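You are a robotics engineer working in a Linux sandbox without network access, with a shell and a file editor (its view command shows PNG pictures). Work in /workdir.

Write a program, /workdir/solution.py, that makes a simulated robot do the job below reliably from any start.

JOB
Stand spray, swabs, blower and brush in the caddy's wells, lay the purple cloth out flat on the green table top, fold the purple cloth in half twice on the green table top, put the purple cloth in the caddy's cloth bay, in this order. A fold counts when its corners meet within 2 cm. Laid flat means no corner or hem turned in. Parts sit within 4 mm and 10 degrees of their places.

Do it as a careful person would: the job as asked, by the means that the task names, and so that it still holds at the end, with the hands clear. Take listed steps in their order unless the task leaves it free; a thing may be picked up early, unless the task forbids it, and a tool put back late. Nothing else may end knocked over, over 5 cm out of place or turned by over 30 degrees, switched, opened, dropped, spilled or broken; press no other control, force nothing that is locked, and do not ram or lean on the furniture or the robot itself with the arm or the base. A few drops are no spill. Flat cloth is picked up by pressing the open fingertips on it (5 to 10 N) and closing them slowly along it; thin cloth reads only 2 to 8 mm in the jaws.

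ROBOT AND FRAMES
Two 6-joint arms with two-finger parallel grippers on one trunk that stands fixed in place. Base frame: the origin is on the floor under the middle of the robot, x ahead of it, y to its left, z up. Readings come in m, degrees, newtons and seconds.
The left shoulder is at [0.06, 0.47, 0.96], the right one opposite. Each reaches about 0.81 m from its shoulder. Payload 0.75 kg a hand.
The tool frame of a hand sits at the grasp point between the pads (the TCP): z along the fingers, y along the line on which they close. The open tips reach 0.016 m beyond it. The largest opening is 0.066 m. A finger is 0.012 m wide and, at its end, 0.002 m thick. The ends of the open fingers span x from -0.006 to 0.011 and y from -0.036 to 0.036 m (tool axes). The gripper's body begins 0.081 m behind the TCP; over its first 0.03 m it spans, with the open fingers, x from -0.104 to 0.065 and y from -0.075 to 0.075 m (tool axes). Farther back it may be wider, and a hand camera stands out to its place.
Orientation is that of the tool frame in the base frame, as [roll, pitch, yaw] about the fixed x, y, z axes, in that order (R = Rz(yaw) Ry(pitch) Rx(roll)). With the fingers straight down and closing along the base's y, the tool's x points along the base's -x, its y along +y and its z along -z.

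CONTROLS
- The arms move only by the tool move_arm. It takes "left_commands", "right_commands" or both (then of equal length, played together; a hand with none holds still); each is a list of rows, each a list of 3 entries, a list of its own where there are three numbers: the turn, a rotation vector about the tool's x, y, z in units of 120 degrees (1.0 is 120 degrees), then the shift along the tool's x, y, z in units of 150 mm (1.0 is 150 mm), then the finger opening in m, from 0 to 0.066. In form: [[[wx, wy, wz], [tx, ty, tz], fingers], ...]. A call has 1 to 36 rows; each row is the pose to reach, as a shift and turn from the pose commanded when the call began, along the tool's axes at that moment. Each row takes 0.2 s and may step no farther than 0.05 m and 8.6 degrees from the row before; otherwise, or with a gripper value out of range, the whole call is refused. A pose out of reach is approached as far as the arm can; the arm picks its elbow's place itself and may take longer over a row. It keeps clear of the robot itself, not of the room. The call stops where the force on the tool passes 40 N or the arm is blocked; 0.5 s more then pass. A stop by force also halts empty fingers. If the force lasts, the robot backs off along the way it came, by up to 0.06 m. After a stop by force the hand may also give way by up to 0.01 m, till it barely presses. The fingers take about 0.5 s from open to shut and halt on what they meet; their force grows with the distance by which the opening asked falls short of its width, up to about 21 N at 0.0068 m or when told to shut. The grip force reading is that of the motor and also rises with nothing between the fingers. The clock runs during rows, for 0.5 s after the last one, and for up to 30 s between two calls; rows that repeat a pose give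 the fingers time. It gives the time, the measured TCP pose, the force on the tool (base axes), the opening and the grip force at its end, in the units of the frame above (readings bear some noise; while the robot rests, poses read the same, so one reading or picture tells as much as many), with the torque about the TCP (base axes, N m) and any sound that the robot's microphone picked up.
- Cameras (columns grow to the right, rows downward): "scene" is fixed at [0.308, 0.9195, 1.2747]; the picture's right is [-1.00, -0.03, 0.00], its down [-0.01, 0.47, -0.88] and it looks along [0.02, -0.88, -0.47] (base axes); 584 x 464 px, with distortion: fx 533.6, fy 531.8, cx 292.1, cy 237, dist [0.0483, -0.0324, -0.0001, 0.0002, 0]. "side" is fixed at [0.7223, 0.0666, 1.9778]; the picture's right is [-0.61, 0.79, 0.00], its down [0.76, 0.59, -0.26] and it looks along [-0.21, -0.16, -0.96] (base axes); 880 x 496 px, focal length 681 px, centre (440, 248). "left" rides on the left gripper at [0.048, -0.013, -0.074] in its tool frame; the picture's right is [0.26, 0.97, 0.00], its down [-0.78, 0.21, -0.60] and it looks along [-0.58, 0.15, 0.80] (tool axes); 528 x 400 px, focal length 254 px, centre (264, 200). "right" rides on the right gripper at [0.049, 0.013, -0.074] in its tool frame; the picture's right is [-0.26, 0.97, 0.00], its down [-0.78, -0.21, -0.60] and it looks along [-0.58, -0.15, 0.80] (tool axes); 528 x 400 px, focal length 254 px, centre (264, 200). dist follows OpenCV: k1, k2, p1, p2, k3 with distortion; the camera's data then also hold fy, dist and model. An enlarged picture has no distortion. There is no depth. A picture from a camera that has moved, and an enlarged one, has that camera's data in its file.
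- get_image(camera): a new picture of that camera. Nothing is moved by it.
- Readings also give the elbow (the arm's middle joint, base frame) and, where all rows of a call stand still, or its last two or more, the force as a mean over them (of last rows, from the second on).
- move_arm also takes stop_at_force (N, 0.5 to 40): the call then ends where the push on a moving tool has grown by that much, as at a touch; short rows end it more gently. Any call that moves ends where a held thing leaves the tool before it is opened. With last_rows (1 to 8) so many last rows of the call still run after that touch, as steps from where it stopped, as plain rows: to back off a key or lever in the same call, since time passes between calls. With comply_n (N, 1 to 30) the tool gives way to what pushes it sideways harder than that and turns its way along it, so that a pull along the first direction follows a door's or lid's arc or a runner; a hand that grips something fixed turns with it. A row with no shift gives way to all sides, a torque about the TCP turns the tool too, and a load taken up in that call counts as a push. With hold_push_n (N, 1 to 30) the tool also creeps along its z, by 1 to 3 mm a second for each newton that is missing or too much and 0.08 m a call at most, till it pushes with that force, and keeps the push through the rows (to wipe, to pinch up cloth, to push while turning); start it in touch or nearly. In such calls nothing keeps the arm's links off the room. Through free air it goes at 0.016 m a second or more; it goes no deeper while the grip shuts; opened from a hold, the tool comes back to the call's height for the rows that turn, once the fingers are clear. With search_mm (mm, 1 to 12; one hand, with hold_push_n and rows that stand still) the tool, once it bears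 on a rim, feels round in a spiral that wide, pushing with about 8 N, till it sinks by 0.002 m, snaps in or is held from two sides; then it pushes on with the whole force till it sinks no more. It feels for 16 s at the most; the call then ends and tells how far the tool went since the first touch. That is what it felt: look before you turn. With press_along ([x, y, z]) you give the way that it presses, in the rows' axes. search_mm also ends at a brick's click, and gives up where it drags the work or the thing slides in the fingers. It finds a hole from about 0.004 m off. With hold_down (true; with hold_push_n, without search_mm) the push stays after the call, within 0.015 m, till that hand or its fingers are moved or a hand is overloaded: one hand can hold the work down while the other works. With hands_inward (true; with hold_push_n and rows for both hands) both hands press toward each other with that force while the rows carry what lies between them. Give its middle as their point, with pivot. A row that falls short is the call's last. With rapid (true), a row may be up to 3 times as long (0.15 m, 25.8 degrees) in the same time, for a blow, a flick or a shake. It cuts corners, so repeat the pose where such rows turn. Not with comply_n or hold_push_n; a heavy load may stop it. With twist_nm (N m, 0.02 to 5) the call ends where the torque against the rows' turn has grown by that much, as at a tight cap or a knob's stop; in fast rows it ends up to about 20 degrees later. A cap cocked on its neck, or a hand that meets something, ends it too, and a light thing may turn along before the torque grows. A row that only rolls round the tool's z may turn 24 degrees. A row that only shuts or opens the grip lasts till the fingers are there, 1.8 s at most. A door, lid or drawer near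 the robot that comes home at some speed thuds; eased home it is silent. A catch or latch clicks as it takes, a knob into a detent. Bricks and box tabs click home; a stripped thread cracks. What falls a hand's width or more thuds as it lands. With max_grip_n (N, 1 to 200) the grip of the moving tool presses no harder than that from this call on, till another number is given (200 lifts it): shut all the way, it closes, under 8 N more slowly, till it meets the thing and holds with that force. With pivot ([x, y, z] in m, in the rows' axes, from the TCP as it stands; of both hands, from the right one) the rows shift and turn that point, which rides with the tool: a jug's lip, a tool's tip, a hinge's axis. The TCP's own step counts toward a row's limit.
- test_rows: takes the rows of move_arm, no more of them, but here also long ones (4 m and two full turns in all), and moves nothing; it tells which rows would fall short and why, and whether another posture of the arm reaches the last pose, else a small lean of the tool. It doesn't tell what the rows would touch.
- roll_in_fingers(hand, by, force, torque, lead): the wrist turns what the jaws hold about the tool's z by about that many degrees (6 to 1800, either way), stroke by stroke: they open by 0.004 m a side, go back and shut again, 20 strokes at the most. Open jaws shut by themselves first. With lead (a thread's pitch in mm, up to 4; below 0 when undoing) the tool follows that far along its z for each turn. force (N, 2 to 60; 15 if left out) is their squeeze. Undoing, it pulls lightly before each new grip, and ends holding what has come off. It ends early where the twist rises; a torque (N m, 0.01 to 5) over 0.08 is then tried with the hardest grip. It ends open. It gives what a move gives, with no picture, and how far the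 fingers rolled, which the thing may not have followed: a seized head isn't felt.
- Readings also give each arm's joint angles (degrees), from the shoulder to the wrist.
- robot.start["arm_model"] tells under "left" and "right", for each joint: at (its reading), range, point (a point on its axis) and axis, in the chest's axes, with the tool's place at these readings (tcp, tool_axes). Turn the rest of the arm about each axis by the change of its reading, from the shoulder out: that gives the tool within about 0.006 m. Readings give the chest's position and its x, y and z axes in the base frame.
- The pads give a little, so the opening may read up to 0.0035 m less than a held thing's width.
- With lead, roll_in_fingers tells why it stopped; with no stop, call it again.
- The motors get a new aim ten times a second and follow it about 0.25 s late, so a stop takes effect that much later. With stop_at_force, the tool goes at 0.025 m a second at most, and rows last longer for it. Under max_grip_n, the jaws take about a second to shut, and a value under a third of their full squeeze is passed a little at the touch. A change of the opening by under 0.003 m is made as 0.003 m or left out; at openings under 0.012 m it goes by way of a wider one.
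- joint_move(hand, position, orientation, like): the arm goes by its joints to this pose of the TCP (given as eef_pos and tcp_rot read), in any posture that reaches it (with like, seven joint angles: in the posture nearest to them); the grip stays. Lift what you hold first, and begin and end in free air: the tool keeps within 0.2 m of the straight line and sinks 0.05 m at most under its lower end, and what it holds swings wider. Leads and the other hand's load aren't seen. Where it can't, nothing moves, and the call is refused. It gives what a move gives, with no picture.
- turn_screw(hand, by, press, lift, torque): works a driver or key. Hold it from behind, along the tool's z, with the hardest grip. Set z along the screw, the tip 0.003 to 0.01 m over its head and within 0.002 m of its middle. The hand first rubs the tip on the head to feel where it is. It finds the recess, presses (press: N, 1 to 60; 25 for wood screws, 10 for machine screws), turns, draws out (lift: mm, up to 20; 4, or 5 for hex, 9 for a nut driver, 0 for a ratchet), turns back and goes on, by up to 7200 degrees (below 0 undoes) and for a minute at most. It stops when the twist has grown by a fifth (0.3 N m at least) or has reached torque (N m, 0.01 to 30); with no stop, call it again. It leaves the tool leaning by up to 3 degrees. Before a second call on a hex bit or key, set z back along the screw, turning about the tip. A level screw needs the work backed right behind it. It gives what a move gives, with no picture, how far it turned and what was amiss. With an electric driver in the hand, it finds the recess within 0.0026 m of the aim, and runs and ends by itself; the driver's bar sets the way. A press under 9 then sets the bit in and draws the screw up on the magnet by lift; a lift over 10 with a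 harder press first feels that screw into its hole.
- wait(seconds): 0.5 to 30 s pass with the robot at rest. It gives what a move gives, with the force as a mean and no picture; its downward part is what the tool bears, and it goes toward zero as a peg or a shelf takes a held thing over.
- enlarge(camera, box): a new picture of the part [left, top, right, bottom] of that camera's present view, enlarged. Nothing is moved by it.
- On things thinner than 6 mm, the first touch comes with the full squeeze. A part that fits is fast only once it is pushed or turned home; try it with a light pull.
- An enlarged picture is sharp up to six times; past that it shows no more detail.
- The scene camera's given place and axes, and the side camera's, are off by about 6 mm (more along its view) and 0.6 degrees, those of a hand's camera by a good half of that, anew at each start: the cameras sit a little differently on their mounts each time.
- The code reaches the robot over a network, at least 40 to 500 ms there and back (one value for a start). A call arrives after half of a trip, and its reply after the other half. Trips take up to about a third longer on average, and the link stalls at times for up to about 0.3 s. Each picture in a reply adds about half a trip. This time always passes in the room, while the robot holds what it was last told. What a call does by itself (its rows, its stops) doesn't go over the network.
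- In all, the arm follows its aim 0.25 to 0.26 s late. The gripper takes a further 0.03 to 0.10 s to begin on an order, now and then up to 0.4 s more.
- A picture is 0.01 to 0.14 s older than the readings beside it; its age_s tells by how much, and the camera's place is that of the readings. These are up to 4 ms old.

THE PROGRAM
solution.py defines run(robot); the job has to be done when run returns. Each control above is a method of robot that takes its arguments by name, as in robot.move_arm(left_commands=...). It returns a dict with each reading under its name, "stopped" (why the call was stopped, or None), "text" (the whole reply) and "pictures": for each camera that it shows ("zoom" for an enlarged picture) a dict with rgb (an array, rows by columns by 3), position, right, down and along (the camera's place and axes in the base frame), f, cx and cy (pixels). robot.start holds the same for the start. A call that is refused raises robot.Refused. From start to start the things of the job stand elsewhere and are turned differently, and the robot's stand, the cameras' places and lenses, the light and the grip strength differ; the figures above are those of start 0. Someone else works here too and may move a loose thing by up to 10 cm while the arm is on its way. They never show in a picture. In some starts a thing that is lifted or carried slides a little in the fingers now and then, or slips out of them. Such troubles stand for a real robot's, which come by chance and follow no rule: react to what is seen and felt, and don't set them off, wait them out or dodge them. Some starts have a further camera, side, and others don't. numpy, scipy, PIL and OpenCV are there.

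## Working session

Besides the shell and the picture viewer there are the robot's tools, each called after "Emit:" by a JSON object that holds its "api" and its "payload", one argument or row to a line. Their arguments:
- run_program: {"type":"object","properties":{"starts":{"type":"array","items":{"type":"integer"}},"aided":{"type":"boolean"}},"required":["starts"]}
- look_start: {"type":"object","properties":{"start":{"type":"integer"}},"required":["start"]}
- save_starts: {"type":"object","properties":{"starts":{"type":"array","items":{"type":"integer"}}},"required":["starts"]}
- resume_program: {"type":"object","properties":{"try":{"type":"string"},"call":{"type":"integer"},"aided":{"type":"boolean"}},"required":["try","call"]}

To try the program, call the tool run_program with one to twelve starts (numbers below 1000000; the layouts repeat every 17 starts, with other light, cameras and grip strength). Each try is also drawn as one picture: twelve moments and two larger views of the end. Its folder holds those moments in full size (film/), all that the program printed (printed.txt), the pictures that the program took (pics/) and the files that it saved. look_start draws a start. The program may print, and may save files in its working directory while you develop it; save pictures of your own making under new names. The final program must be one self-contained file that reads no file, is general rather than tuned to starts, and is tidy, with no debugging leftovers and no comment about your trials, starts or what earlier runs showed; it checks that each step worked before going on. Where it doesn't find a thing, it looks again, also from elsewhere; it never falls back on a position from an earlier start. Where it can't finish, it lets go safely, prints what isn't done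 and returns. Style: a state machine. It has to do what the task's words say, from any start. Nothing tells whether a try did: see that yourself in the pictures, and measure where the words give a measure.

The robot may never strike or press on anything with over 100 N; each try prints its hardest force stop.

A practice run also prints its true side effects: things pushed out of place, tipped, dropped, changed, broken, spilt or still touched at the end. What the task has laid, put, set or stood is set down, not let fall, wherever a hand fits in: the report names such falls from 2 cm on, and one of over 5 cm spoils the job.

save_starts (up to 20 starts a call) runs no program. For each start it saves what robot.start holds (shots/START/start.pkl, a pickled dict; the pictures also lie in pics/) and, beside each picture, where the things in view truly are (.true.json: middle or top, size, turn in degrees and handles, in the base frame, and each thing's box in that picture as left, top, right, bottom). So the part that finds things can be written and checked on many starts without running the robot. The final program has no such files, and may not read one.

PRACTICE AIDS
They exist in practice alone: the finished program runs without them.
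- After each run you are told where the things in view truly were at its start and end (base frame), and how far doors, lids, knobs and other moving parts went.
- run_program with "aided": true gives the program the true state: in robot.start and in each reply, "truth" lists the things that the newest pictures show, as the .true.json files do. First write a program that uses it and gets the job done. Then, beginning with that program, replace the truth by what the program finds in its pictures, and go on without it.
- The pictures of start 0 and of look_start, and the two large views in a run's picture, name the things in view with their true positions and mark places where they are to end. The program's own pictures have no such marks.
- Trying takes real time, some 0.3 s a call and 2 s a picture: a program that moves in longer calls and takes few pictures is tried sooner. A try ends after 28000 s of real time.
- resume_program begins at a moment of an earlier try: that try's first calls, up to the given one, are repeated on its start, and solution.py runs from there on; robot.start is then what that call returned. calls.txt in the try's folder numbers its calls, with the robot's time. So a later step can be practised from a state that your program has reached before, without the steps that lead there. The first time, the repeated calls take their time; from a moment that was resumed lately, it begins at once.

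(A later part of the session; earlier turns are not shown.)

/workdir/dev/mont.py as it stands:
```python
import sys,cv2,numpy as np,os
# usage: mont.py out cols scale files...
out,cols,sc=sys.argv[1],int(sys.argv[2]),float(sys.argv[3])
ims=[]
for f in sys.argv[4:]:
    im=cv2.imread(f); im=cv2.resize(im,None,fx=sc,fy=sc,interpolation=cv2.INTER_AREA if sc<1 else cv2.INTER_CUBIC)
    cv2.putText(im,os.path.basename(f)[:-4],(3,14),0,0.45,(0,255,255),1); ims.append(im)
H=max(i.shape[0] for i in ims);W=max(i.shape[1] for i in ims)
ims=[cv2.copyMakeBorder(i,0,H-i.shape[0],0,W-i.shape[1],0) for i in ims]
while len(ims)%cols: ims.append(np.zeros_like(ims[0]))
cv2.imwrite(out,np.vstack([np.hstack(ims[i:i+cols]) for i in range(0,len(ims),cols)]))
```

```bash
cd /workdir && python dev/mont.py /tmp/m.png 5 0.8 runs/093_start18/d02[7-9]* runs/093_start18/d03[01]* runs/093_start31/d02[7-9]* runs/093_start31/d03[01]*; for r in 18 31; do awk '/^stow/{p=1} /^(fetch|check_wells)/{p=0} p' runs/093_start$r/log.txt | grep "snap\|level" | cut -c1-200; done; echo; for r in 20; do grep -v "^   seat \|^   held" runs/093_start$r/log.txt | cut -c1-200 | head -70; done
```

```text
      level left 0.0662 [-0.06 -0.06  0.13]
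      level right 0.0417 [0.05 0.17 0.12 0.2  0.18 0.14 0.28 0.38]
  snap 28 ridge [[0.496, -0.202, 0.742], [0.505, -0.183, 0.747], [0.495, -0.201, 0.741], [0.488, -0.189, 0.74]] 0.23 0.768 {}
  snap 29 up [[0.367, -0.198, 0.78], [0.367, -0.175, 0.769], [0.362, -0.216, 0.776], [0.36, -0.208, 0.777]] 0.07 0.931 {}
  snap 30 down [[0.581, 0.0, 0.746], [0.582, 0.036, 0.748], [0.576, -0.015, 0.745], [0.571, -0.003, 0.745]] 0.22 0.795 {}
      level left 0.0396 [0.26 0.24 0.23 0.22 0.18 0.17 0.32 0.35 0.41]
      level right 0.0248 [0.14 0.18 0.16 0.26 0.34 0.3  0.39 0.42 0.32 0.46 0.44 0.43]
  snap 28 ridge [[0.468, -0.142, 0.741], [0.472, -0.134, 0.743], [0.478, -0.138, 0.741], [0.477, -0.13, 0.742]] 0.2 0.775 {}
  snap 29 up [[0.327, -0.139, 0.785], [0.35, -0.137, 0.79], [0.35, -0.144, 0.781], [0.34, -0.131, 0.778]] 0.07 0.932 {}
  snap 30 down [[0.434, 0.056, 0.744], [0.462, 0.049, 0.751], [0.469, 0.049, 0.747], [0.44, 0.08, 0.744]] 0.19 0.796 {}

survey  call 0 t 0 real 0.0
calib 16 16 [0.4978 0.1932 0.0015]
calib miss [0.2991 0.3305 0.2057 0.22   0.1115 0.1646 0.1741 0.2248 0.1185 0.1356 0.2039 0.116  0.1486 0.1991 0.2319 0.1906]
table [ 0.276 -0.648] [0.796 0.428]
   notice spray 0.66 [ 1 -1  0] | swabs 0.45 [0 0 0] | blower 0.58 [ 0 -1  0] | brush 0.75 [ 0 -3  0]
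next_thing  call 41 t 61.5 real 1.7
pick spray call 41 t 61.5 real 1.7
   grasp left yaw -59 lean 10
   notice spray 0.60 [ 0 -1  0] | blower 0.67 [ 0 -1  0] | brush 0.21 [179 284   0]
   around (np.float64(0.52), array([ 2. , -0.8, -0.8]))
seat spray call 51 t 75.3 real 2.1
   pressed 24.3 -19.4 true [  1  -1 -18] 0
check_seat spray call 67 t 104.1 real 2.9
   seated? 0.66 [ 1.1 -1.  -0.1] 0.0 true [  1  -1 -18] 0
next_thing spray call 68 t 104.1 real 2.9
pick swabs call 68 t 104.1 real 2.9
   grasp left yaw -52 lean 0
   notice swabs 0.60 [ 2 -3  0] | blower 0.53 [ 2 -3  0]
   around (np.float64(0.46), array([ 2.7, -3.4, -0.2]))
   around (np.float64(0.46), array([ 0.7, -2.3,  0.1]))
seat swabs call 80 t 120.5 real 3.4
   caddy again [ 0.5646  0.1282 -1.5705]
set_aside swabs call 95 t 144.6 real 4.1
seek swabs call 104 t 163.9 real 4.5
   notice swabs 0.45 [-376   50    0] | blower 0.62 [-277  -58    0] | brush 0.63 [-111 -282    0]
   seek [(np.float64(0.45), 0)] [(np.float64(0.55), 0)]
pick swabs call 108 t 170.0 real 4.7
   grasp left yaw -25 lean 10
   notice swabs 0.49 [-376   50    0] | blower 0.57 [-279  -57    0]
   around (np.float64(0.48), array([ 4.9,  0.6, -1.2]))
   around (np.float64(0.36), array([ 1.2,  0. , -0.3]))
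seat swabs call 118 t 185.4 real 5.1
set_aside swabs call 118 t 185.4 real 5.1
seek swabs call 129 t 205.2 real 5.5
   notice swabs 0.44 [-366  100    0] | blower 0.62 [-278  -57    0] | brush 0.30 [-111 -282    0]
   seek [(np.float64(0.44), 0), (np.float64(0.22), 77)] [(np.float64(0.54), 0)]
pick swabs call 133 t 211.3 real 5.7
   grasp left yaw -20 lean 10
   notice swabs 0.51 [-366  100    0] | blower 0.56 [-279  -56    0]
   around (np.float64(0.4), array([-0.3,  2.2, -2.3]))
   around (np.float64(0.49), array([-1.7,  2. , -0.5]))
   around (np.float64(0.47), array([ 3.3, -0.4, -1.1]))
seat swabs call 145 t 229.2 real 6.2
set_aside swabs call 145 t 229.2 real 6.2
seek swabs call 156 t 249.3 real 6.6
   notice swabs 0.43 [-368   95    0] | blower 0.65 [-279  -56    0]
   seek [(np.float64(0.43), 0), (np.float64(0.27), 115)] [(np.float64(0.55), 0)]
pick swabs call 160 t 255.4 real 6.8
   grasp left yaw -20 lean 10
   notice swabs 0.50 [-368   95    0] | blower 0.57 [-279  -56    0]
   around (np.float64(0.45), array([ 1. ,  2.6, -1. ]))
seat swabs call 168 t 268.4 real 7.1
set_aside swabs call 168 t 268.4 real 7.1
seek swabs call 179 t 288.4 real 7.6
   notice swabs 0.45 [-368  100    0] | blower 0.61 [-278  -57    0]
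   seek [(np.float64(0.45), 0), (np.float64(0.29), 112)] [(np.float64(0.53), 0)]
pick swabs call 183 t 294.6 real 7.8
   grasp left yaw -20 lean 10
   notice swabs 0.48 [-369  100    0] | blower 0.55 [-279  -56    0]
   around (np.float64(0.36), array([-1.1, -2. , -0.7]))
   around (np.float64(0.34), array([-2.7, -1. , -0.4]))
   around (np.float64(0.5), array([ 2.2,  1.3, -2. ]))
seat swabs call 195 t 312.5 real 8.2
set_aside swabs call 195 t 312.5 real 8.2
seek swabs call 206 t 333.2 real 8.6
   notice swabs 0.45 [-370   99    0] | blower 0.59 [-278  -56    0]
   seek [(np.float64(0.45), 0)] [(np.float64(0.54), 0)]
pick swabs call 210 t 339.6 real 8.8
   grasp left yaw -19 lean 10
   notice swabs 0.51 [-370   99    0] | blower 0.57 [-279  -56    0]
```

View /tmp/m.png

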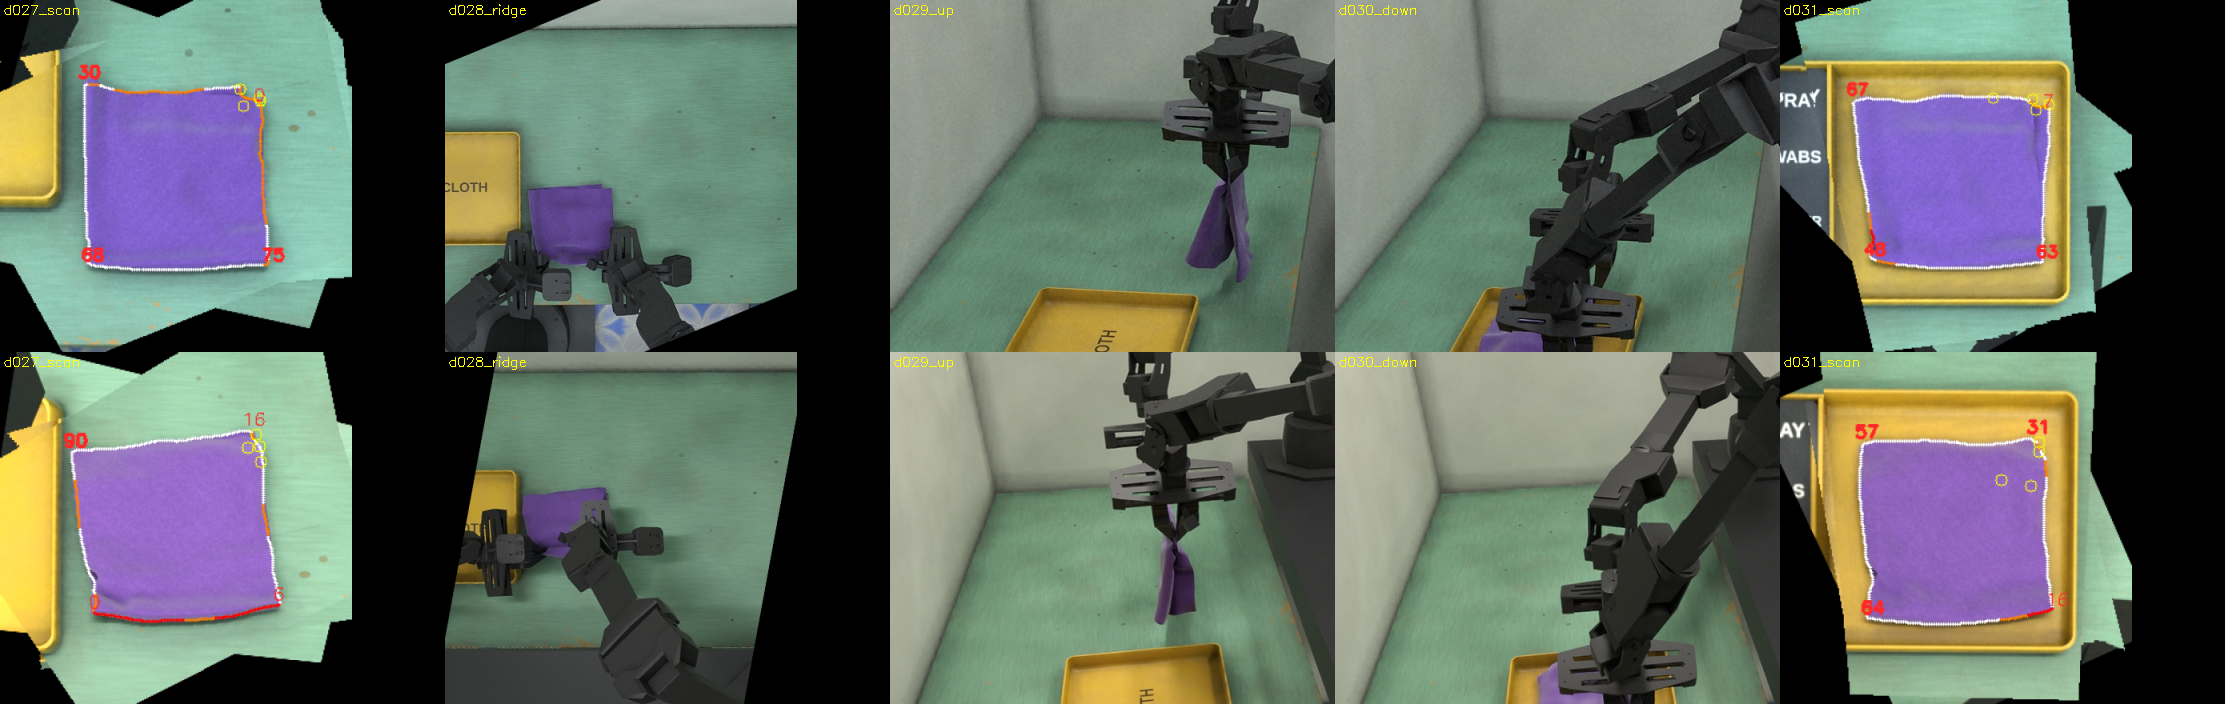

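```bash
cd /workdir && awk '/^inspect/{p=1} p' runs/093_start25/log.txt | head -30 | cut -c1-220; cat runs/093_start25/calls.txt | sed -n 195,250p | tr '\n' ';'; ls runs/093_start25/film
```

```text
inspect  call 194 t 246.7 real 7.6
   scan d000 area 0.23  open 0.27 [[636, -182, 1], [602, -266, 1], [592, -413, 1], [698, -300, 2]]
spread  call 205 t 267.9 real 8.1
   pair #0+6 q0.01 #3+54 q0.00 False
   shift [-0.1933  0.1467 15.    ]
inspect  call 211 t 284.8 real 9.1
   scan d001 area 0.26  open 0.28 [[408, -44, 1], [400, -135, 0], [444, -287, 1], [502, -142, 2]]
spread  call 218 t 295.3 real 9.3
   pair #0+6 q0.05 #3+58 q0.01 True
   pinch left [ 0.408 -0.081] yaw 95 lean 35 0.002
   !! move_arm stopped in row 2 (right hand): the held thing left the tool; the commanded pose is now the measured one []
   pinch right [ 0.52  -0.119] yaw 65 lean 30 0.0
   pinch right [ 0.52  -0.119] yaw 65 lean 30 0.0
   pinch right [ 0.52  -0.119] yaw 65 lean 30 0.0
trouble: the right hand got no hold of the cloth
recover  call 243 t 341.8 real 11.3
inspect  call 250 t 357.6 real 12.3
   !! unwind left [ 47.  56.  56. 148.  16.   4.]
trouble: the cloth is not to be seen
recover  call 264 t 377.1 real 13.2
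inspect  call 264 t 377.1 real 13.2
trouble: the cloth is not to be seen
recover  call 275 t 386.1 real 13.6
inspect  call 275 t 386.1 real 13.6
trouble: the cloth is not to be seen
recover  call 286 t 395.4 real 14.0
inspect  call 286 t 395.4 real 14.0
trouble: the cloth is not to be seen
recover  call 297 t 404.5 real 14.4
inspect  call 297 t 404.5 real 14.4
195 249.3 s move_arm;196 254.9 s move_arm;197 255.0 s get_image;198 256.0 s move_arm;199 256.1 s get_image;200 256.2 s enlarge;201 264.3 s move_arm;202 266.4 s move_arm;203 266.4 s enlarge;204 267.9 s move_arm;205 267.9 s enlarge;206 275.1 s move_arm;207 276.3 s move_arm;208 278.0 s move_arm;209 282.8 s move_arm;210 283.6 s move_arm;211 284.8 s move_arm;212 291.6 s move_arm;213 291.7 s get_image;214 291.8 s enlarge;215 293.6 s move_arm;216 293.7 s enlarge;217 295.3 s move_arm;218 295.4 s enlarge;219 301.9 s move_arm;220 305.7 s move_arm;221 306.9 s move_arm;222 308.7 s move_arm;223 310.7 s move_arm;224 311.7 s move_arm;225 314.7 s move_arm;226 315.9 s move_arm;227 317.2 s move_arm;228 318.6 s move_arm;229 320.4 s move_arm;230 323.2 s move_arm;231 324.9 s move_arm;232 326.1 s move_arm;233 327.1 s move_arm;234 328.3 s move_arm;235 330.1 s move_arm;236 332.3 s move_arm;237 333.2 s move_arm;238 334.5 s move_arm;239 335.7 s move_arm;240 337.1 s move_arm;241 338.9 s move_arm;242 340.9 s move_arm;243 341.8 s move_arm;244 342.8 s move_arm;245 344.4 s move_arm;246 345.8 s move_arm;247 348.8 s move_arm;248 354.5 s move_arm;249 355.9 s move_arm;250 357.6 s move_arm;00_0s.png
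01_23s.png
02_51s.png
03_86s.png
04_111s.png
05_141s.png
06_181s.png
07_231s.png
08_302s.png
09_416s.png
10_516s.png
11_604s.png
```

```bash
cd /workdir; for r in 17 18 19 21 22 23 27 29 30 31; do echo "== $r"; grep -E "^     sheet \[(2[6-9]|3)[0-9]+, (2[6-9]|3)[0-9]+|^(fold|smooth)|laid " runs/093_start$r/log.txt | sed -E 's/ call.*//; s/ raised \[[^]]*\] at \[[^]]*\]//; s/ short.*//' | tr '\n' '|' | sed 's/|     sheet/\n  /g' | cut -c1-170; echo; done; sed -n 1,60p src/b_caddy.py
```

```text
== 17
  snap 3 laid [[0.32, 0.007, 0.66], [0.31, -0.287, 0.656], [0.47, -0.302, 0.749], [0.491, -0.04, 0.743]] 0.58 0.784 {}|   laid False
   [313, 283, 299, 277] fill 1.00 lacks [3, 21, -2, 5] pairs [260, 262, 292, 302, 386, 405]
   [281, 313, 276, 311] fill 1.00 lacks [12, -3, 8, 2] pairs [260, 274, 302, 306, 401, 407]|  snap 8 laid [[0.5, -0.046, 0.772], [0.318, -0.053, 0.614], [0.332, -0.316, 0
   [291, 312, 277, 312] fill 1.00 lacks [11, 0, 6, 0] pairs [255, 287, 303, 309, 406, 410]
   [290, 312, 276, 313] fill 1.00 lacks [11, 0, 6, 0] pairs [254, 285, 303, 309, 406, 409]
   [289, 308, 286, 308] fill 1.00 lacks [15, 1, 7, 2] pairs [260, 268, 305, 307, 403, 406]|smooth 
   [287, 308, 287, 308] fill 1.00 lacks [1, 1, 7, 2] pairs [260, 278, 305, 308, 406, 410]|  snap 15 laid [[0.512, -0.315, 0.741], [0.506, -0.046, 0.776], [0.328, -0.011, 
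   [304, 314, 310, 308] fill 1.01 lacks [4, 3, 7, 2] pairs [303, 305, 307, 313, 429, 439]|fold |fold |  snap 29 laid [[0.503, -0.046, 0.753], [0.324, -0.182, 0.683], [0.5
   [302, 308, 253, 229] fill 0.96 lacks [9, 2, 9, 21] pairs [126, 297, 297, 309, 328, 382]
   [314, 263, 203, 312] fill 0.97 lacks [8, 13, 16, 4] pairs [130, 289, 302, 310, 339, 374]|

== 18
  snap 3 laid [[0.264, -0.036, 0.642], [0.257, -0.307, 0.641], [0.459, -0.257, 0.744], [0.447, -0.082, 0.741]] 0.55 0.771 {}|   laid False
   [308, 310, 262, 328] fill 0.96 lacks [40, 9, -2, 2] pairs [234, 262, 296, 300, 379, 395]|  snap 7 laid [[0.461, -0.085, 0.767], [0.263, -0.09, 0.624], [0.273, -0.394, 
   [308, 313, 303, 313] fill 1.00 lacks [10, 2, 5, 6] pairs [295, 296, 299, 311, 412, 437]|smooth 
   [306, 313, 306, 313] fill 1.00 lacks [9, 2, 5, 6] pairs [293, 297, 301, 311, 413, 437]|  snap 12 laid [[0.461, -0.36, 0.741], [0.47, -0.095, 0.747], [0.286, -0.066, 0.
   [310, 314, 304, 317] fill 1.00 lacks [10, 1, 4, 2] pairs [299, 306, 310, 314, 434, 435]|smooth 
   [308, 313, 305, 316] fill 1.00 lacks [10, 2, 4, 4] pairs [301, 304, 307, 313, 433, 434]|  snap 17 laid [[0.277, -0.356, 0.633], [0.465, -0.351, 0.748], [0.475, -0.094,
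   [308, 317, 308, 309] fill 1.01 lacks [3, 2, 5, 2] pairs [304, 307, 310, 314, 435, 438]|fold |fold |  snap 35 laid [[0.359, -0.351, 0.761], [0.27, -0.266, 0.697], [0.38

== 19
  snap 3 laid [[0.289, -0.048, 0.638], [0.312, -0.221, 0.663], [0.502, -0.214, 0.749], [0.419, -0.02, 0.741]] 0.49 0.783 {}|   laid False
   [329, 306, 218, 307] fill 0.93 lacks [16, 76, -21, 4] pairs [214, 238, 284, 301, 326, 400]
   [328, 305, 219, 312] fill 0.93 lacks [17, 74, -20, 4] pairs [213, 237, 283, 304, 326, 401]
   [326, 302, 223, 309] fill 0.95 lacks [15, 68, -20, 6] pairs [211, 259, 293, 305, 352, 398]|  snap 9 laid [[0.499, -0.02, 0.762], [0.484, -0.289, 0.76], [0.313, -0.321,
   [308, 264, 308, 266] fill 1.00 lacks [20, 3, 4, 5] pairs [206, 212, 266, 304, 344, 361]
   [307, 261, 316, 261] fill 1.00 lacks [15, 2, 4, 6] pairs [206, 210, 267, 311, 345, 365]|  snap 14 laid [[0.507, -0.246, 0.751], [0.28, -0.247, 0.64], [0.32, -0.01, 0.6
   [266, 312, 263, 314] fill 1.00 lacks [10, 1, 3, 1] pairs [221, 233, 299, 309, 379, 379]
   [308, 267, 304, 275] fill 1.00 lacks [1, 3, -1, 12] pairs [221, 232, 294, 307, 376, 377]|  snap 19 laid [[0.306, -0.333, 0.652], [0.308, -0.03, 0.626], [0.513, -0.031,
   [310, 315, 294, 312] fill 0.98 lacks [35, 2, 1, 3] pairs [261, 281, 298, 313, 373, 437]|smooth 
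   [309, 315, 295, 310] fill 0.98 lacks [37, 1, 1, 2] pairs [264, 273, 298, 314, 370, 437]
   [315, 310, 307, 301] fill 0.98 lacks [33, 1, 1, 1] pairs [265, 275, 307, 312, 374, 440]|  snap 25 laid [[0.316, -0.012, 0.663], [0.548, -0.06, 0.762], [0.539, -0.32, 0
   [312, 311, 312, 303] fill 0.99 lacks [20, 4, 7, 3] pairs [256, 305, 309, 310, 396, 437]|smooth 
   [306, 314, 308, 311] fill 0.99 lacks [25, 3, 8, 2] pairs [263, 287, 305, 310, 382, 438]|smooth 
   [306, 313, 308, 313] fill 1.00 lacks [21, 2, 8, 2] pairs [263, 287, 305, 310, 382, 438]|  snap 31 laid [[0.512, -0.033, 0.78], [0.494, -0.307, 0.753], [0.331, -0.352, 
   [308, 312, 304, 293] fill 1.00 lacks [15, 1, 3, 3] pairs [260, 293, 304, 314, 384, 440]|smooth 
   [308, 316, 305, 299] fill 0.99 lacks [22, 1, 5, 2] pairs [263, 286, 304, 314, 381, 440]
   [310, 311, 299, 319] fill 0.99 lacks [-2, 3, 2, 24] pairs [264, 289, 307, 312, 386, 440]|  snap 37 laid [[0.511, -0.317, 0.751], [0.333, -0.276, 0.634], [0.327, 0.003,
   [308, 312, 302, 314] fill 1.01 lacks [5, 1, 2, 5] pairs [297, 309, 310, 316, 432, 440]|fold |

== 21
  snap 3 laid [[0.267, 0.024, 0.69], [0.261, -0.257, 0.681], [0.522, -0.259, 0.741], [0.509, -0.033, 0.741]] 0.68 0.773 {}|   laid False
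   [310, 308, 277, 322] fill 0.99 lacks [15, 2, -2, 2] pairs [277, 307, 310, 311, 419, 432]
   [313, 306, 294, 309] fill 0.99 lacks [3, 2, -3, 11] pairs [283, 308, 309, 310, 419, 435]|smooth 
   [312, 304, 291, 310] fill 1.00 lacks [5, 4, -3, 9] pairs [282, 308, 309, 310, 419, 435]|  snap 9 laid [[0.527, -0.042, 0.771], [0.263, -0.021, 0.691], [0.268, -0.333, 
   [309, 315, 309, 313] fill 1.00 lacks [4, 1, 8, 2] pairs [303, 308, 310, 313, 434, 440]|smooth 
   [310, 315, 307, 312] fill 1.00 lacks [5, 2, 10, 2] pairs [303, 306, 309, 313, 431, 440]
   [308, 302, 316, 313] fill 1.01 lacks [4, 0, 6, 4] pairs [301, 303, 312, 315, 432, 439]|fold |fold |  snap 25 laid [[0.265, -0.145, 0.741], [0.447, 0.017, 0.765], [0.40
   [269, 313, 263, 315] fill 1.01 lacks [-3, 2, 6, -1] pairs [218, 267, 307, 314, 386, 401]
   [309, 267, 309, 284] fill 1.00 lacks [2, 7, -3, 1] pairs [220, 268, 308, 312, 383, 405]|  snap 35 laid [[0.491, -0.321, 0.756], [0.259, -0.339, 0.688], [0.265, -0.03, 
   [309, 315, 308, 307] fill 1.01 lacks [3, 2, 1, 5] pairs [304, 305, 309, 316, 434, 438]|fold |fold |

== 22
  snap 3 laid [[0.461, -0.034, 0.774], [0.257, -0.064, 0.633], [0.277, -0.061, 0.741], [0.429, -0.089, 0.741]] 0.31 0.786 {}|   laid True|  snap 10 laid [[0.421, -0.067, 
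   [316, 319, 302, 240] fill 0.99 lacks [12, 8, 6, 1] pairs [206, 265, 306, 311, 323, 427]
   [302, 313, 300, 305] fill 0.93 lacks [1, 6, 2, 49] pairs [226, 260, 300, 313, 327, 434]|smooth 
   [303, 313, 300, 303] fill 0.93 lacks [1, 5, 2, 51] pairs [232, 254, 300, 313, 326, 434]|  snap 25 laid [[0.277, -0.027, 0.666], [0.51, -0.059, 0.755], [0.508, -0.31, 0
   [317, 307, 310, 299] fill 1.00 lacks [5, 3, 14, 4] pairs [296, 299, 302, 314, 423, 434]|smooth 
   [318, 307, 308, 299] fill 1.00 lacks [5, 3, 6, 4] pairs [296, 301, 309, 314, 429, 434]|fold |  snap 34 laid [[0.374, -0.02, 0.741], [0.4, -0.002, 0.741], [0.358, -0.31

== 23
  snap 3 laid [[0.401, -0.089, 0.775], [0.221, -0.092, 0.74], [0.214, -0.395, 0.711], [0.337, -0.323, 0.741]] 0.49 0.782 {}|   laid True|  snap 7 laid [[0.419, -0.348, 0.
   [301, 310, 304, 315] fill 0.99 lacks [9, 3, 1, 25] pairs [279, 280, 305, 310, 392, 436]|smooth 
   [299, 311, 304, 309] fill 1.00 lacks [10, 5, 1, 11] pairs [292, 296, 300, 310, 416, 430]|smooth 
   [298, 310, 306, 310] fill 0.99 lacks [11, 3, 2, 12] pairs [292, 296, 300, 310, 416, 430]|  snap 13 laid [[0.218, -0.388, 0.641], [0.42, -0.362, 0.745], [0.416, -0.109,
   [300, 320, 311, 306] fill 0.98 lacks [14, 15, 9, 3] pairs [235, 301, 304, 306, 403, 405]|smooth 
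   [287, 312, 327, 307] fill 0.98 lacks [17, 0, 27, 3] pairs [239, 293, 300, 302, 396, 405]|  snap 18 laid [[0.212, -0.06, 0.684], [0.232, -0.365, 0.7], [0.47, -0.359, 0.
   [312, 306, 307, 312] fill 1.00 lacks [3, 4, 4, 6] pairs [303, 303, 304, 308, 428, 433]|fold |fold |  snap 31 laid [[0.394, -0.352, 0.741], [0.37, -0.157, 0.75], [0.391

== 27
  snap 3 laid [[0.258, 0.02, 0.718], [0.26, -0.279, 0.705], [0.495, -0.29, 0.76], [0.46, -0.039, 0.741]] 0.77 0.781 {}|   laid False|  snap 7 laid [[0.511, -0.069, 0.766]
   [306, 314, 309, 308] fill 0.97 lacks [26, 18, 8, 3] pairs [248, 257, 298, 308, 389, 393]|smooth 
   [302, 313, 310, 303] fill 0.97 lacks [25, 19, 9, 4] pairs [242, 256, 298, 307, 388, 388]|smooth 
   [313, 306, 316, 304] fill 0.98 lacks [24, 17, 6, 4] pairs [253, 261, 285, 309, 387, 394]|smooth 
   [306, 312, 317, 301] fill 0.97 lacks [21, 24, 6, 4] pairs [244, 261, 285, 309, 380, 394]|smooth 
   [303, 313, 317, 299] fill 0.97 lacks [23, 24, 7, 4] pairs [240, 259, 285, 309, 380, 390]|  snap 19 laid [[0.259, -0.343, 0.734], [0.506, -0.301, 0.741], [0.518, -0.053
   [313, 312, 283, 313] fill 0.99 lacks [30, 4, 4, 3] pairs [259, 270, 283, 308, 381, 409]|smooth 
   [307, 311, 285, 314] fill 0.99 lacks [27, 4, 3, 5] pairs [260, 270, 278, 308, 378, 409]|  snap 24 laid [[0.276, -0.037, 0.695], [0.264, -0.348, 0.723], [0.524, -0.319,
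   [313, 311, 308, 309] fill 1.00 lacks [7, 1, 3, 7] pairs [303, 304, 308, 311, 431, 435]|fold |fold |  snap 37 laid [[0.442, -0.181, 0.754], [0.434, -0.172, 0.747], [0.3

== 29
  snap 3 laid [[0.395, -0.025, 0.743], [0.215, -0.061, 0.61], [0.24, -0.307, 0.741], [0.363, -0.121, 0.741]] 0.46 0.79 {}|   laid True
   [299, 280, 301, 288] fill 0.88 lacks [45, 74, 7, -1] pairs [113, 223, 293, 301, 311, 315]|  snap 13 laid [[0.369, -0.279, 0.752], [0.478, -0.001, 0.741], [0.286, -0.07
   [275, 277, 235, 331] fill 1.00 lacks [1, -1, 3, 12] pairs [164, 254, 305, 315, 348, 392]
   [274, 313, 227, 315] fill 1.01 lacks [3, 0, 1, 0] pairs [164, 243, 312, 312, 347, 392]|  snap 24 laid [[0.48, -0.055, 0.741], [0.274, 0.002, 0.745], [0.266, -0.308, 0.
   [307, 298, 303, 252] fill 0.96 lacks [5, 45, 7, 5] pairs [231, 235, 259, 307, 348, 383]|  snap 28 laid [[0.472, -0.241, 0.741], [0.507, -0.04, 0.765], [0.204, -0.017, 
   [300, 316, 298, 292] fill 0.98 lacks [32, 3, 4, 7] pairs [250, 251, 287, 313, 353, 418]|smooth 
   [298, 318, 308, 276] fill 1.00 lacks [10, 6, 6, 8] pairs [254, 262, 297, 312, 377, 415]|

== 30
  snap 3 laid [[0.503, -0.026, 0.795], [0.273, -0.159, 0.715], [0.477, -0.272, 0.759], [0.499, -0.073, 0.741]] 0.51 0.795 {}|   laid True
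   [298, 318, 303, 274] fill 0.88 lacks [73, 20, 13, 4] pairs [159, 249, 280, 303, 305, 397]|  snap 9 laid [[0.525, -0.299, 0.754], [0.516, -0.048, 0.771], [0.334, -0.033
   [311, 309, 297, 309] fill 1.00 lacks [4, 2, 4, 5] pairs [279, 308, 311, 312, 423, 433]|fold |fold |  snap 22 laid [[0.424, -0.111, 0.742], [0.324, -0.112, 0.641], [0.4
   [328, 276, 328, 180] fill 0.87 lacks [6, 65, 11, 20] pairs [142, 161, 181, 239, 286, 404]|  snap 31 laid [[0.436, -0.149, 0.741], [0.501, -0.045, 0.747], [0.338, -0.02
   [285, 302, 265, 324] fill 0.90 lacks [57, 1, 3, 1] pairs [163, 251, 287, 290, 305, 417]
   [296, 304, 306, 302] fill 0.90 lacks [1, 7, 2, 69] pairs [170, 274, 280, 282, 302, 429]|  snap 36 laid [[0.341, -0.306, 0.638], [0.517, -0.302, 0.769], [0.523, -0.041,
   [307, 307, 304, 310] fill 1.00 lacks [2, 4, 3, 2] pairs [292, 307, 309, 311, 425, 437]|fold |

== 31
  snap 3 laid [[0.511, -0.051, 0.742], [0.246, -0.081, 0.741], [0.365, -0.362, 0.741], [0.487, -0.207, 0.74]] 0.64 0.774 {}|   laid False|  snap 7 laid [[0.505, -0.27, 0.
   [289, 303, 284, 303] fill 0.97 lacks [34, -1, 12, 9] pairs [240, 252, 267, 277, 337, 392]|smooth 
   [277, 300, 288, 310] fill 0.98 lacks [28, -2, 5, 7] pairs [245, 249, 285, 288, 355, 396]|  snap 12 laid [[0.255, -0.334, 0.752], [0.524, -0.282, 0.741], [0.505, -0.077
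   [270, 313, 324, 306] fill 0.98 lacks [16, -2, 14, 2] pairs [228, 283, 297, 297, 378, 401]|  snap 16 laid [[0.203, -0.047, 0.749], [0.266, -0.352, 0.741], [0.539, -0.28
   [285, 313, 314, 300] fill 1.00 lacks [1, 5, 4, 6] pairs [278, 299, 309, 310, 421, 425]
   [306, 310, 306, 310] fill 1.01 lacks [0, 6, 3, 4] pairs [304, 305, 306, 307, 428, 436]|fold |fold |

# ------------------------------------------------------------------ the caddy and the table

TABLE_Z = 0.74
FINGER_CORNERS = np.array([[0.008, -0.0333, 0.016], [0.008, 0.0333, 0.016]])


def rounded_outline(half_x, half_y, radius, step):
    """Points and outward normals of a rectangle with round corners."""
    points, normals = [], []
    for k, corner in enumerate([(1, 1), (-1, 1), (-1, -1), (1, -1)]):
        for angle in (15, 45, 75):
            normals.append(direction(90 * k + angle))
            points.append(np.multiply(corner, [half_x - radius, half_y - radius]) + radius * normals[-1])
    for side in (-1, 1):
        for y in np.arange(radius + 0.002 - half_y, half_y - radius, step):
            points.append([side * half_x, y])
            normals.append([side, 0])
        for x in np.arange(radius + 0.002 - half_x, half_x - radius, step):
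            points.append([x, side * half_y])
            normals.append([0, side])
    return np.array(points), np.array(normals, float)


def top_view(views, masks, xs, ys, z):
    """The mean of the views' masks on a level grid, and how many views see each cell."""
    grid = np.stack(np.broadcast_arrays(xs[None], ys[:, None], z), -1)
    total = seen = 0
    for view, mask in zip(views, masks):
        total = total + view.sample(mask * ~view.hidden, grid)
        seen = seen + view.sample(~view.hidden, grid)
    return total / np.maximum(seen, 0.5), seen


class Caddy:
    """The yellow tray. Its frame lies on the table under its middle, y toward the wells."""

    HALF = (0.105, 0.17)
    RIM_Z, INSERT_Z, FLOOR_Z = 0.026, 0.022, 0.004
    WALL, DIVIDER_Y, FILLET = 0.0042, 0.0425, 0.009
    WELL_Y = 0.1345
    WELLS = {"spray": (0.0759, 0.0181), "swabs": (0.0269, 0.0232),
             "blower": (-0.0289, 0.015), "brush": (-0.0788, 0.012)}
    BAY, BAY_HALF = (0.0, -0.064), 0.101

    def __init__(self, x, y, yaw):
        self.place = np.array([x, y, yaw])
        self.pose = Pose([x, y, TABLE_Z], turn(UP * yaw))

    def well(self, name, z=INSERT_Z):
        return self.pose.point([self.WELLS[name][0], self.WELL_Y, z])

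    def beyond_bay(self, places):
        """How far outside the bay's walls the places lie."""
        return abs(self.pose.local(np.c_[places, np.zeros(len(places))])[:, :2] - self.BAY).max(1) - self.BAY_HALF

    def gap(self, points):
        """How far the points keep from the tray; the bay is hollow."""
        local = self.pose.local(points)
        outside = np.linalg.norm(np.maximum(abs(local) - [*self.HALF, self.RIM_Z], 0), axis=1)
        wall = (self.BAY_HALF - abs(local[:, :2] - self.BAY)).min(1)
```

```bash
cd /workdir && sed -n 60,175p src/b_caddy.py; awk '/^seat swabs/{n++} n==1' runs/093_start20/log.txt | head -24 | cut -c1-200
```

```text
        wall = (self.BAY_HALF - abs(local[:, :2] - self.BAY)).min(1)
        inside = np.minimum(local[:, 2] - self.FLOOR_Z, np.hypot(wall, np.maximum(local[:, 2] - self.RIM_Z, 0)))
        return np.where(wall > 0, inside, outside).min()

    @classmethod
    def search(cls, views):
        """Finds the caddy roughly, anywhere before the robot."""
        cell = 0.005
        xs, ys = np.arange(-0.05, 1.1, cell), np.arange(-0.9, 0.9, cell)
        yellow = top_view(views, [is_yellow(v.rgb) for v in views], xs, ys, TABLE_Z + 0.02)[0]
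        green = top_view(views, [is_green(v.rgb) for v in views], xs, ys, TABLE_Z + 0.02)[0]
        span = np.arange(-45, 46) * cell
        a, b = np.meshgrid(span, span)
        best = (0.0, None)
        for yaw in np.radians(np.arange(0, 360, 4)):
            u, v = a * np.cos(yaw) + b * np.sin(yaw), b * np.cos(yaw) - a * np.sin(yaw)
            inside = (abs(u) < cls.HALF[0]) & (abs(v) < cls.HALF[1])
            around = (abs(u) < cls.HALF[0] + 0.03) & (abs(v) < cls.HALF[1] + 0.03)
            dark = (abs(u) < cls.HALF[0] - cls.WALL) & (v > cls.DIVIDER_Y) & (v < cls.HALF[1] - cls.WALL)
            score = (cv2.matchTemplate(yellow, np.float32(2 * (inside & ~dark) - 1 * around), cv2.TM_CCORR)
                     + cv2.matchTemplate(green, np.float32(1 * around - 2 * inside), cv2.TM_CCORR))
            j, i = np.unravel_index(score.argmax(), score.shape)
            if score[j, i] > best[0]:
                best = (score[j, i], (xs[i + 45], ys[j + 45], np.radians(wrap(np.degrees(yaw)))))
        return cls(*best[1]) if best[0] * cell ** 2 > 0.018 else None

    def outline(self, eye, wells):
        """Its edges as seen from `eye`, in its own frame: points, ways to the yellow side, weights."""
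        eye = self.pose.local(eye)
        step = 0.006 if eye[2] > 0.2 else 0.002
        p, n = rounded_outline(*self.HALF, 0.012, step)
        out = ((eye[:2] - p) * n).sum(1)
        foot, slant = out > 0, np.hypot(out, eye[2])
        inset = np.where(foot, self.FILLET * (1 - eye[2] / slant), 0)
        parts = [(np.c_[p - n * inset[:, None], np.where(foot, self.FILLET * (1 - out / slant), self.RIM_Z)],
                  -n, np.where(foot, 0.3, 1.0))]
        p, n = rounded_outline(self.HALF[0] - self.WALL, self.HALF[1] - self.WALL, 0.008, step)
        x = np.arange(-0.09, 0.091, step)
        beyond = p[:, 1] > self.DIVIDER_Y + 0.005
        p, n = np.r_[p[beyond], np.c_[x, 0 * x + self.DIVIDER_Y]], np.r_[n[beyond], np.c_[0 * x, 0 * x - 1]]
        wall_seen = ((eye[:2] - p) * n).sum(1) < 0
        parts.append((np.c_[p, np.where(wall_seen, self.INSERT_Z, self.RIM_Z)], n, np.full(len(p), 0.7)))
        n = direction(np.arange(0, 360, 3000 * step)).T
        for name in wells:
            x, radius = self.WELLS[name]
            parts.append((np.c_[[x, self.WELL_Y] + radius * n, np.full(len(n), self.INSERT_Z)], -n, np.ones(len(n))))
        return [np.concatenate(part) for part in zip(*parts)]

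    def sighting(self, view, reach, wells):
        """Finds the caddy's edges in a view. Returns a function of a view and a caddy: their misses."""
        f = view.rgb.astype(np.float32)
        feature = f[..., 0] - f[..., 2]
        if reach > 2:
            feature = 400 * np.clip(feature / (f.sum(2) + 5), -0.02, 0.26)
        local, way, weight = self.outline(view.pose.p, wells)
        way = np.c_[way, 0 * weight] @ self.pose.R.T
        probes = Probes(view, self.pose.point(local), np.cross(UP, way), way, reach)
        found, pixels = probes.edges(probes.slope(feature), 4)
        local, weight, pixels, normals = local[found], weight[found], pixels[found], probes.normals[found]
        return lambda v, caddy: weight * ((v.project(caddy.pose.point(local)) - pixels) * normals).sum(1)

    def align(self, view, wells, rough=True):
        """Moves the view's camera until the caddy's edges fit. Returns the view and the misses, or None."""
        view, x = view.nudged(self.rough_fit(view)) if rough else view, np.zeros(6)
        stages = [(14, 0.004), (9, 0.006), (5, 0.01), (3, 0.02), (1.5, 0.02)]
        for reach, slack in stages if rough else stages[1:]:
            misses = self.sighting(view.nudged(x), reach, wells)
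            if len(misses(view, self)) < 50:
                return None
            x = least_squares(lambda y: np.r_[misses(view.nudged(y), self), y[:3] / slack], x, loss="soft_l1",
                              f_scale=reach / 7, x_scale=0.01, max_nfev=25).x
        return (view.nudged(x), misses) if np.median(abs(misses(view.nudged(x), self))) < 0.4 else None

    def refit(self, view, wells):
        """The caddy shifted on the table until its edges fit the view, or None."""
        caddy, stiffness = self, np.array([100, 100, 60])
        for reach in (12, 7, 4, 2):
            misses = caddy.sighting(view, reach, wells)
            if len(misses(view, caddy)) < 25:
                return None
            caddy = Caddy(*least_squares(lambda x: np.r_[misses(view, Caddy(*x)), stiffness * (x - self.place)],
                                         caddy.place, loss="soft_l1", f_scale=reach / 6, x_scale=0.01).x)
        return caddy if np.median(abs(misses(view, caddy))) < 1.0 else None

    def rough_fit(self, view):
        """The shift and turn of the camera that bring the caddy's colours onto the caddy."""
        cell = 0.004
        u, v = np.meshgrid(np.arange(-58, 59) * cell, np.arange(-74, 75) * cell)
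        grid = np.stack([u, v, 0 * u + 0.02], -1)
        u, v = u[24:-24, 24:-24], v[24:-24, 24:-24]
        inside = (abs(u) < self.HALF[0]) & (abs(v) < self.HALF[1])
        dark = (abs(u) < self.HALF[0] - self.WALL) & (v > self.DIVIDER_Y) & (v < self.HALF[1] - self.WALL)
        colours = ((is_yellow(view.rgb), inside & ~dark), (is_green(view.rgb), ~inside))
        middle, best = self.pose.point([0, 0, 0.02]), (-np.inf, None)
        for yaw in range(-12, 13, 3):
            eye = view.placed(Pose(middle + spin(yaw) @ (view.pose.p - middle), spin(yaw) @ view.pose.R))
            score = sum(cv2.matchTemplate(eye.sample(mask, self.pose.point(grid)), np.float32(2 * pattern - 1),
                                          cv2.TM_CCORR) for mask, pattern in colours)
            j, i = np.unravel_index(score.argmax(), score.shape)
            if score[j, i] > best[0]:
                seen = self.pose.point([(i - 24) * cell, (j - 24) * cell, 0.02])
                aim = swing(seen - eye.pose.p, middle - eye.pose.p) @ spin(yaw)
                best = (score[j, i], np.r_[eye.pose.p - view.pose.p, rotvec_of(aim)])
        return best[1]


def finger_pixels(views):
    """Where the open fingers show: what stays dark in pictures taken from many places."""
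    brightest = np.percentile([cv2.GaussianBlur(v.rgb.max(2), (0, 0), 0.7) for v in views], 85, axis=0)
    dark = cv2.morphologyEx(np.uint8(brightest < 0.5 * np.median(brightest[:100])), cv2.MORPH_OPEN, np.ones((2, 2)))
    labels, count = ndimage.label(dark)
    sizes = ndimage.sum(dark, labels, np.arange(count + 1))
    return sizes[labels] > 2000


def finger_corners(arm, view, fingers):
seat swabs call 80 t 120.5 real 3.4
   held 0.48 5 [ 0.5  0.  -0.8] [ 0.011  0.002 -1.   ] 0.0421
   held 0.4 6 [ 0.6 -0.  -0.8] [ 0.012  0.001 -1.   ] 0.0421
   seat 0 [ -4.7   4.2 110.6] 0.2 true [ -4   4 112] 1
   held 0.47 7 [ 0.7 -0.  -0.9] [ 0.012  0.001 -1.   ] 0.0421
   seat 0 [ 5.4  2.  11.4] 0.4 true [ 5  3 13] 1
   held 0.47 8 [ 0.7 -0.  -0.9] [ 0.012  0.001 -1.   ] 0.0421
   seat 0 [-0.7 -1.   3.2] 0.4 true [-1 -1  5] 1
   held 0.49 9 [ 0.7 -0.  -0.9] [ 0.012  0.001 -1.   ] 0.0421
   seat 1 [-1.7 -0.2  2.5] 0.2 true [-2 -1  4] 1
   held 0.49 10 [ 0.7 -0.  -0.9] [ 0.012  0.001 -1.   ] 0.0421
   seat 2 [-0.3  1.1  2.3] 0.2 true [0 2 4] 1
   caddy again [ 0.5646  0.1282 -1.5705]
set_aside swabs call 95 t 144.6 real 4.1
   held 0.45 11 [ 0.8 -0.  -0.9] [ 0.013  0.    -1.   ] 0.0421
   held 0.44 12 [ 0.8 -0.  -0.9] [ 0.013  0.    -1.   ] 0.0421
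seek swabs call 104 t 163.9 real 4.5
   notice swabs 0.45 [-376   50    0] | blower 0.62 [-277  -58    0] | brush 0.63 [-111 -282    0]
   seek [(np.float64(0.45), 0)] [(np.float64(0.55), 0)]
pick swabs call 108 t 170.0 real 4.7
   grasp left yaw -25 lean 10
   notice swabs 0.49 [-376   50    0] | blower 0.57 [-279  -57    0]
   around (np.float64(0.48), array([ 4.9,  0.6, -1.2]))
   around (np.float64(0.36), array([ 1.2,  0. , -0.3]))
```

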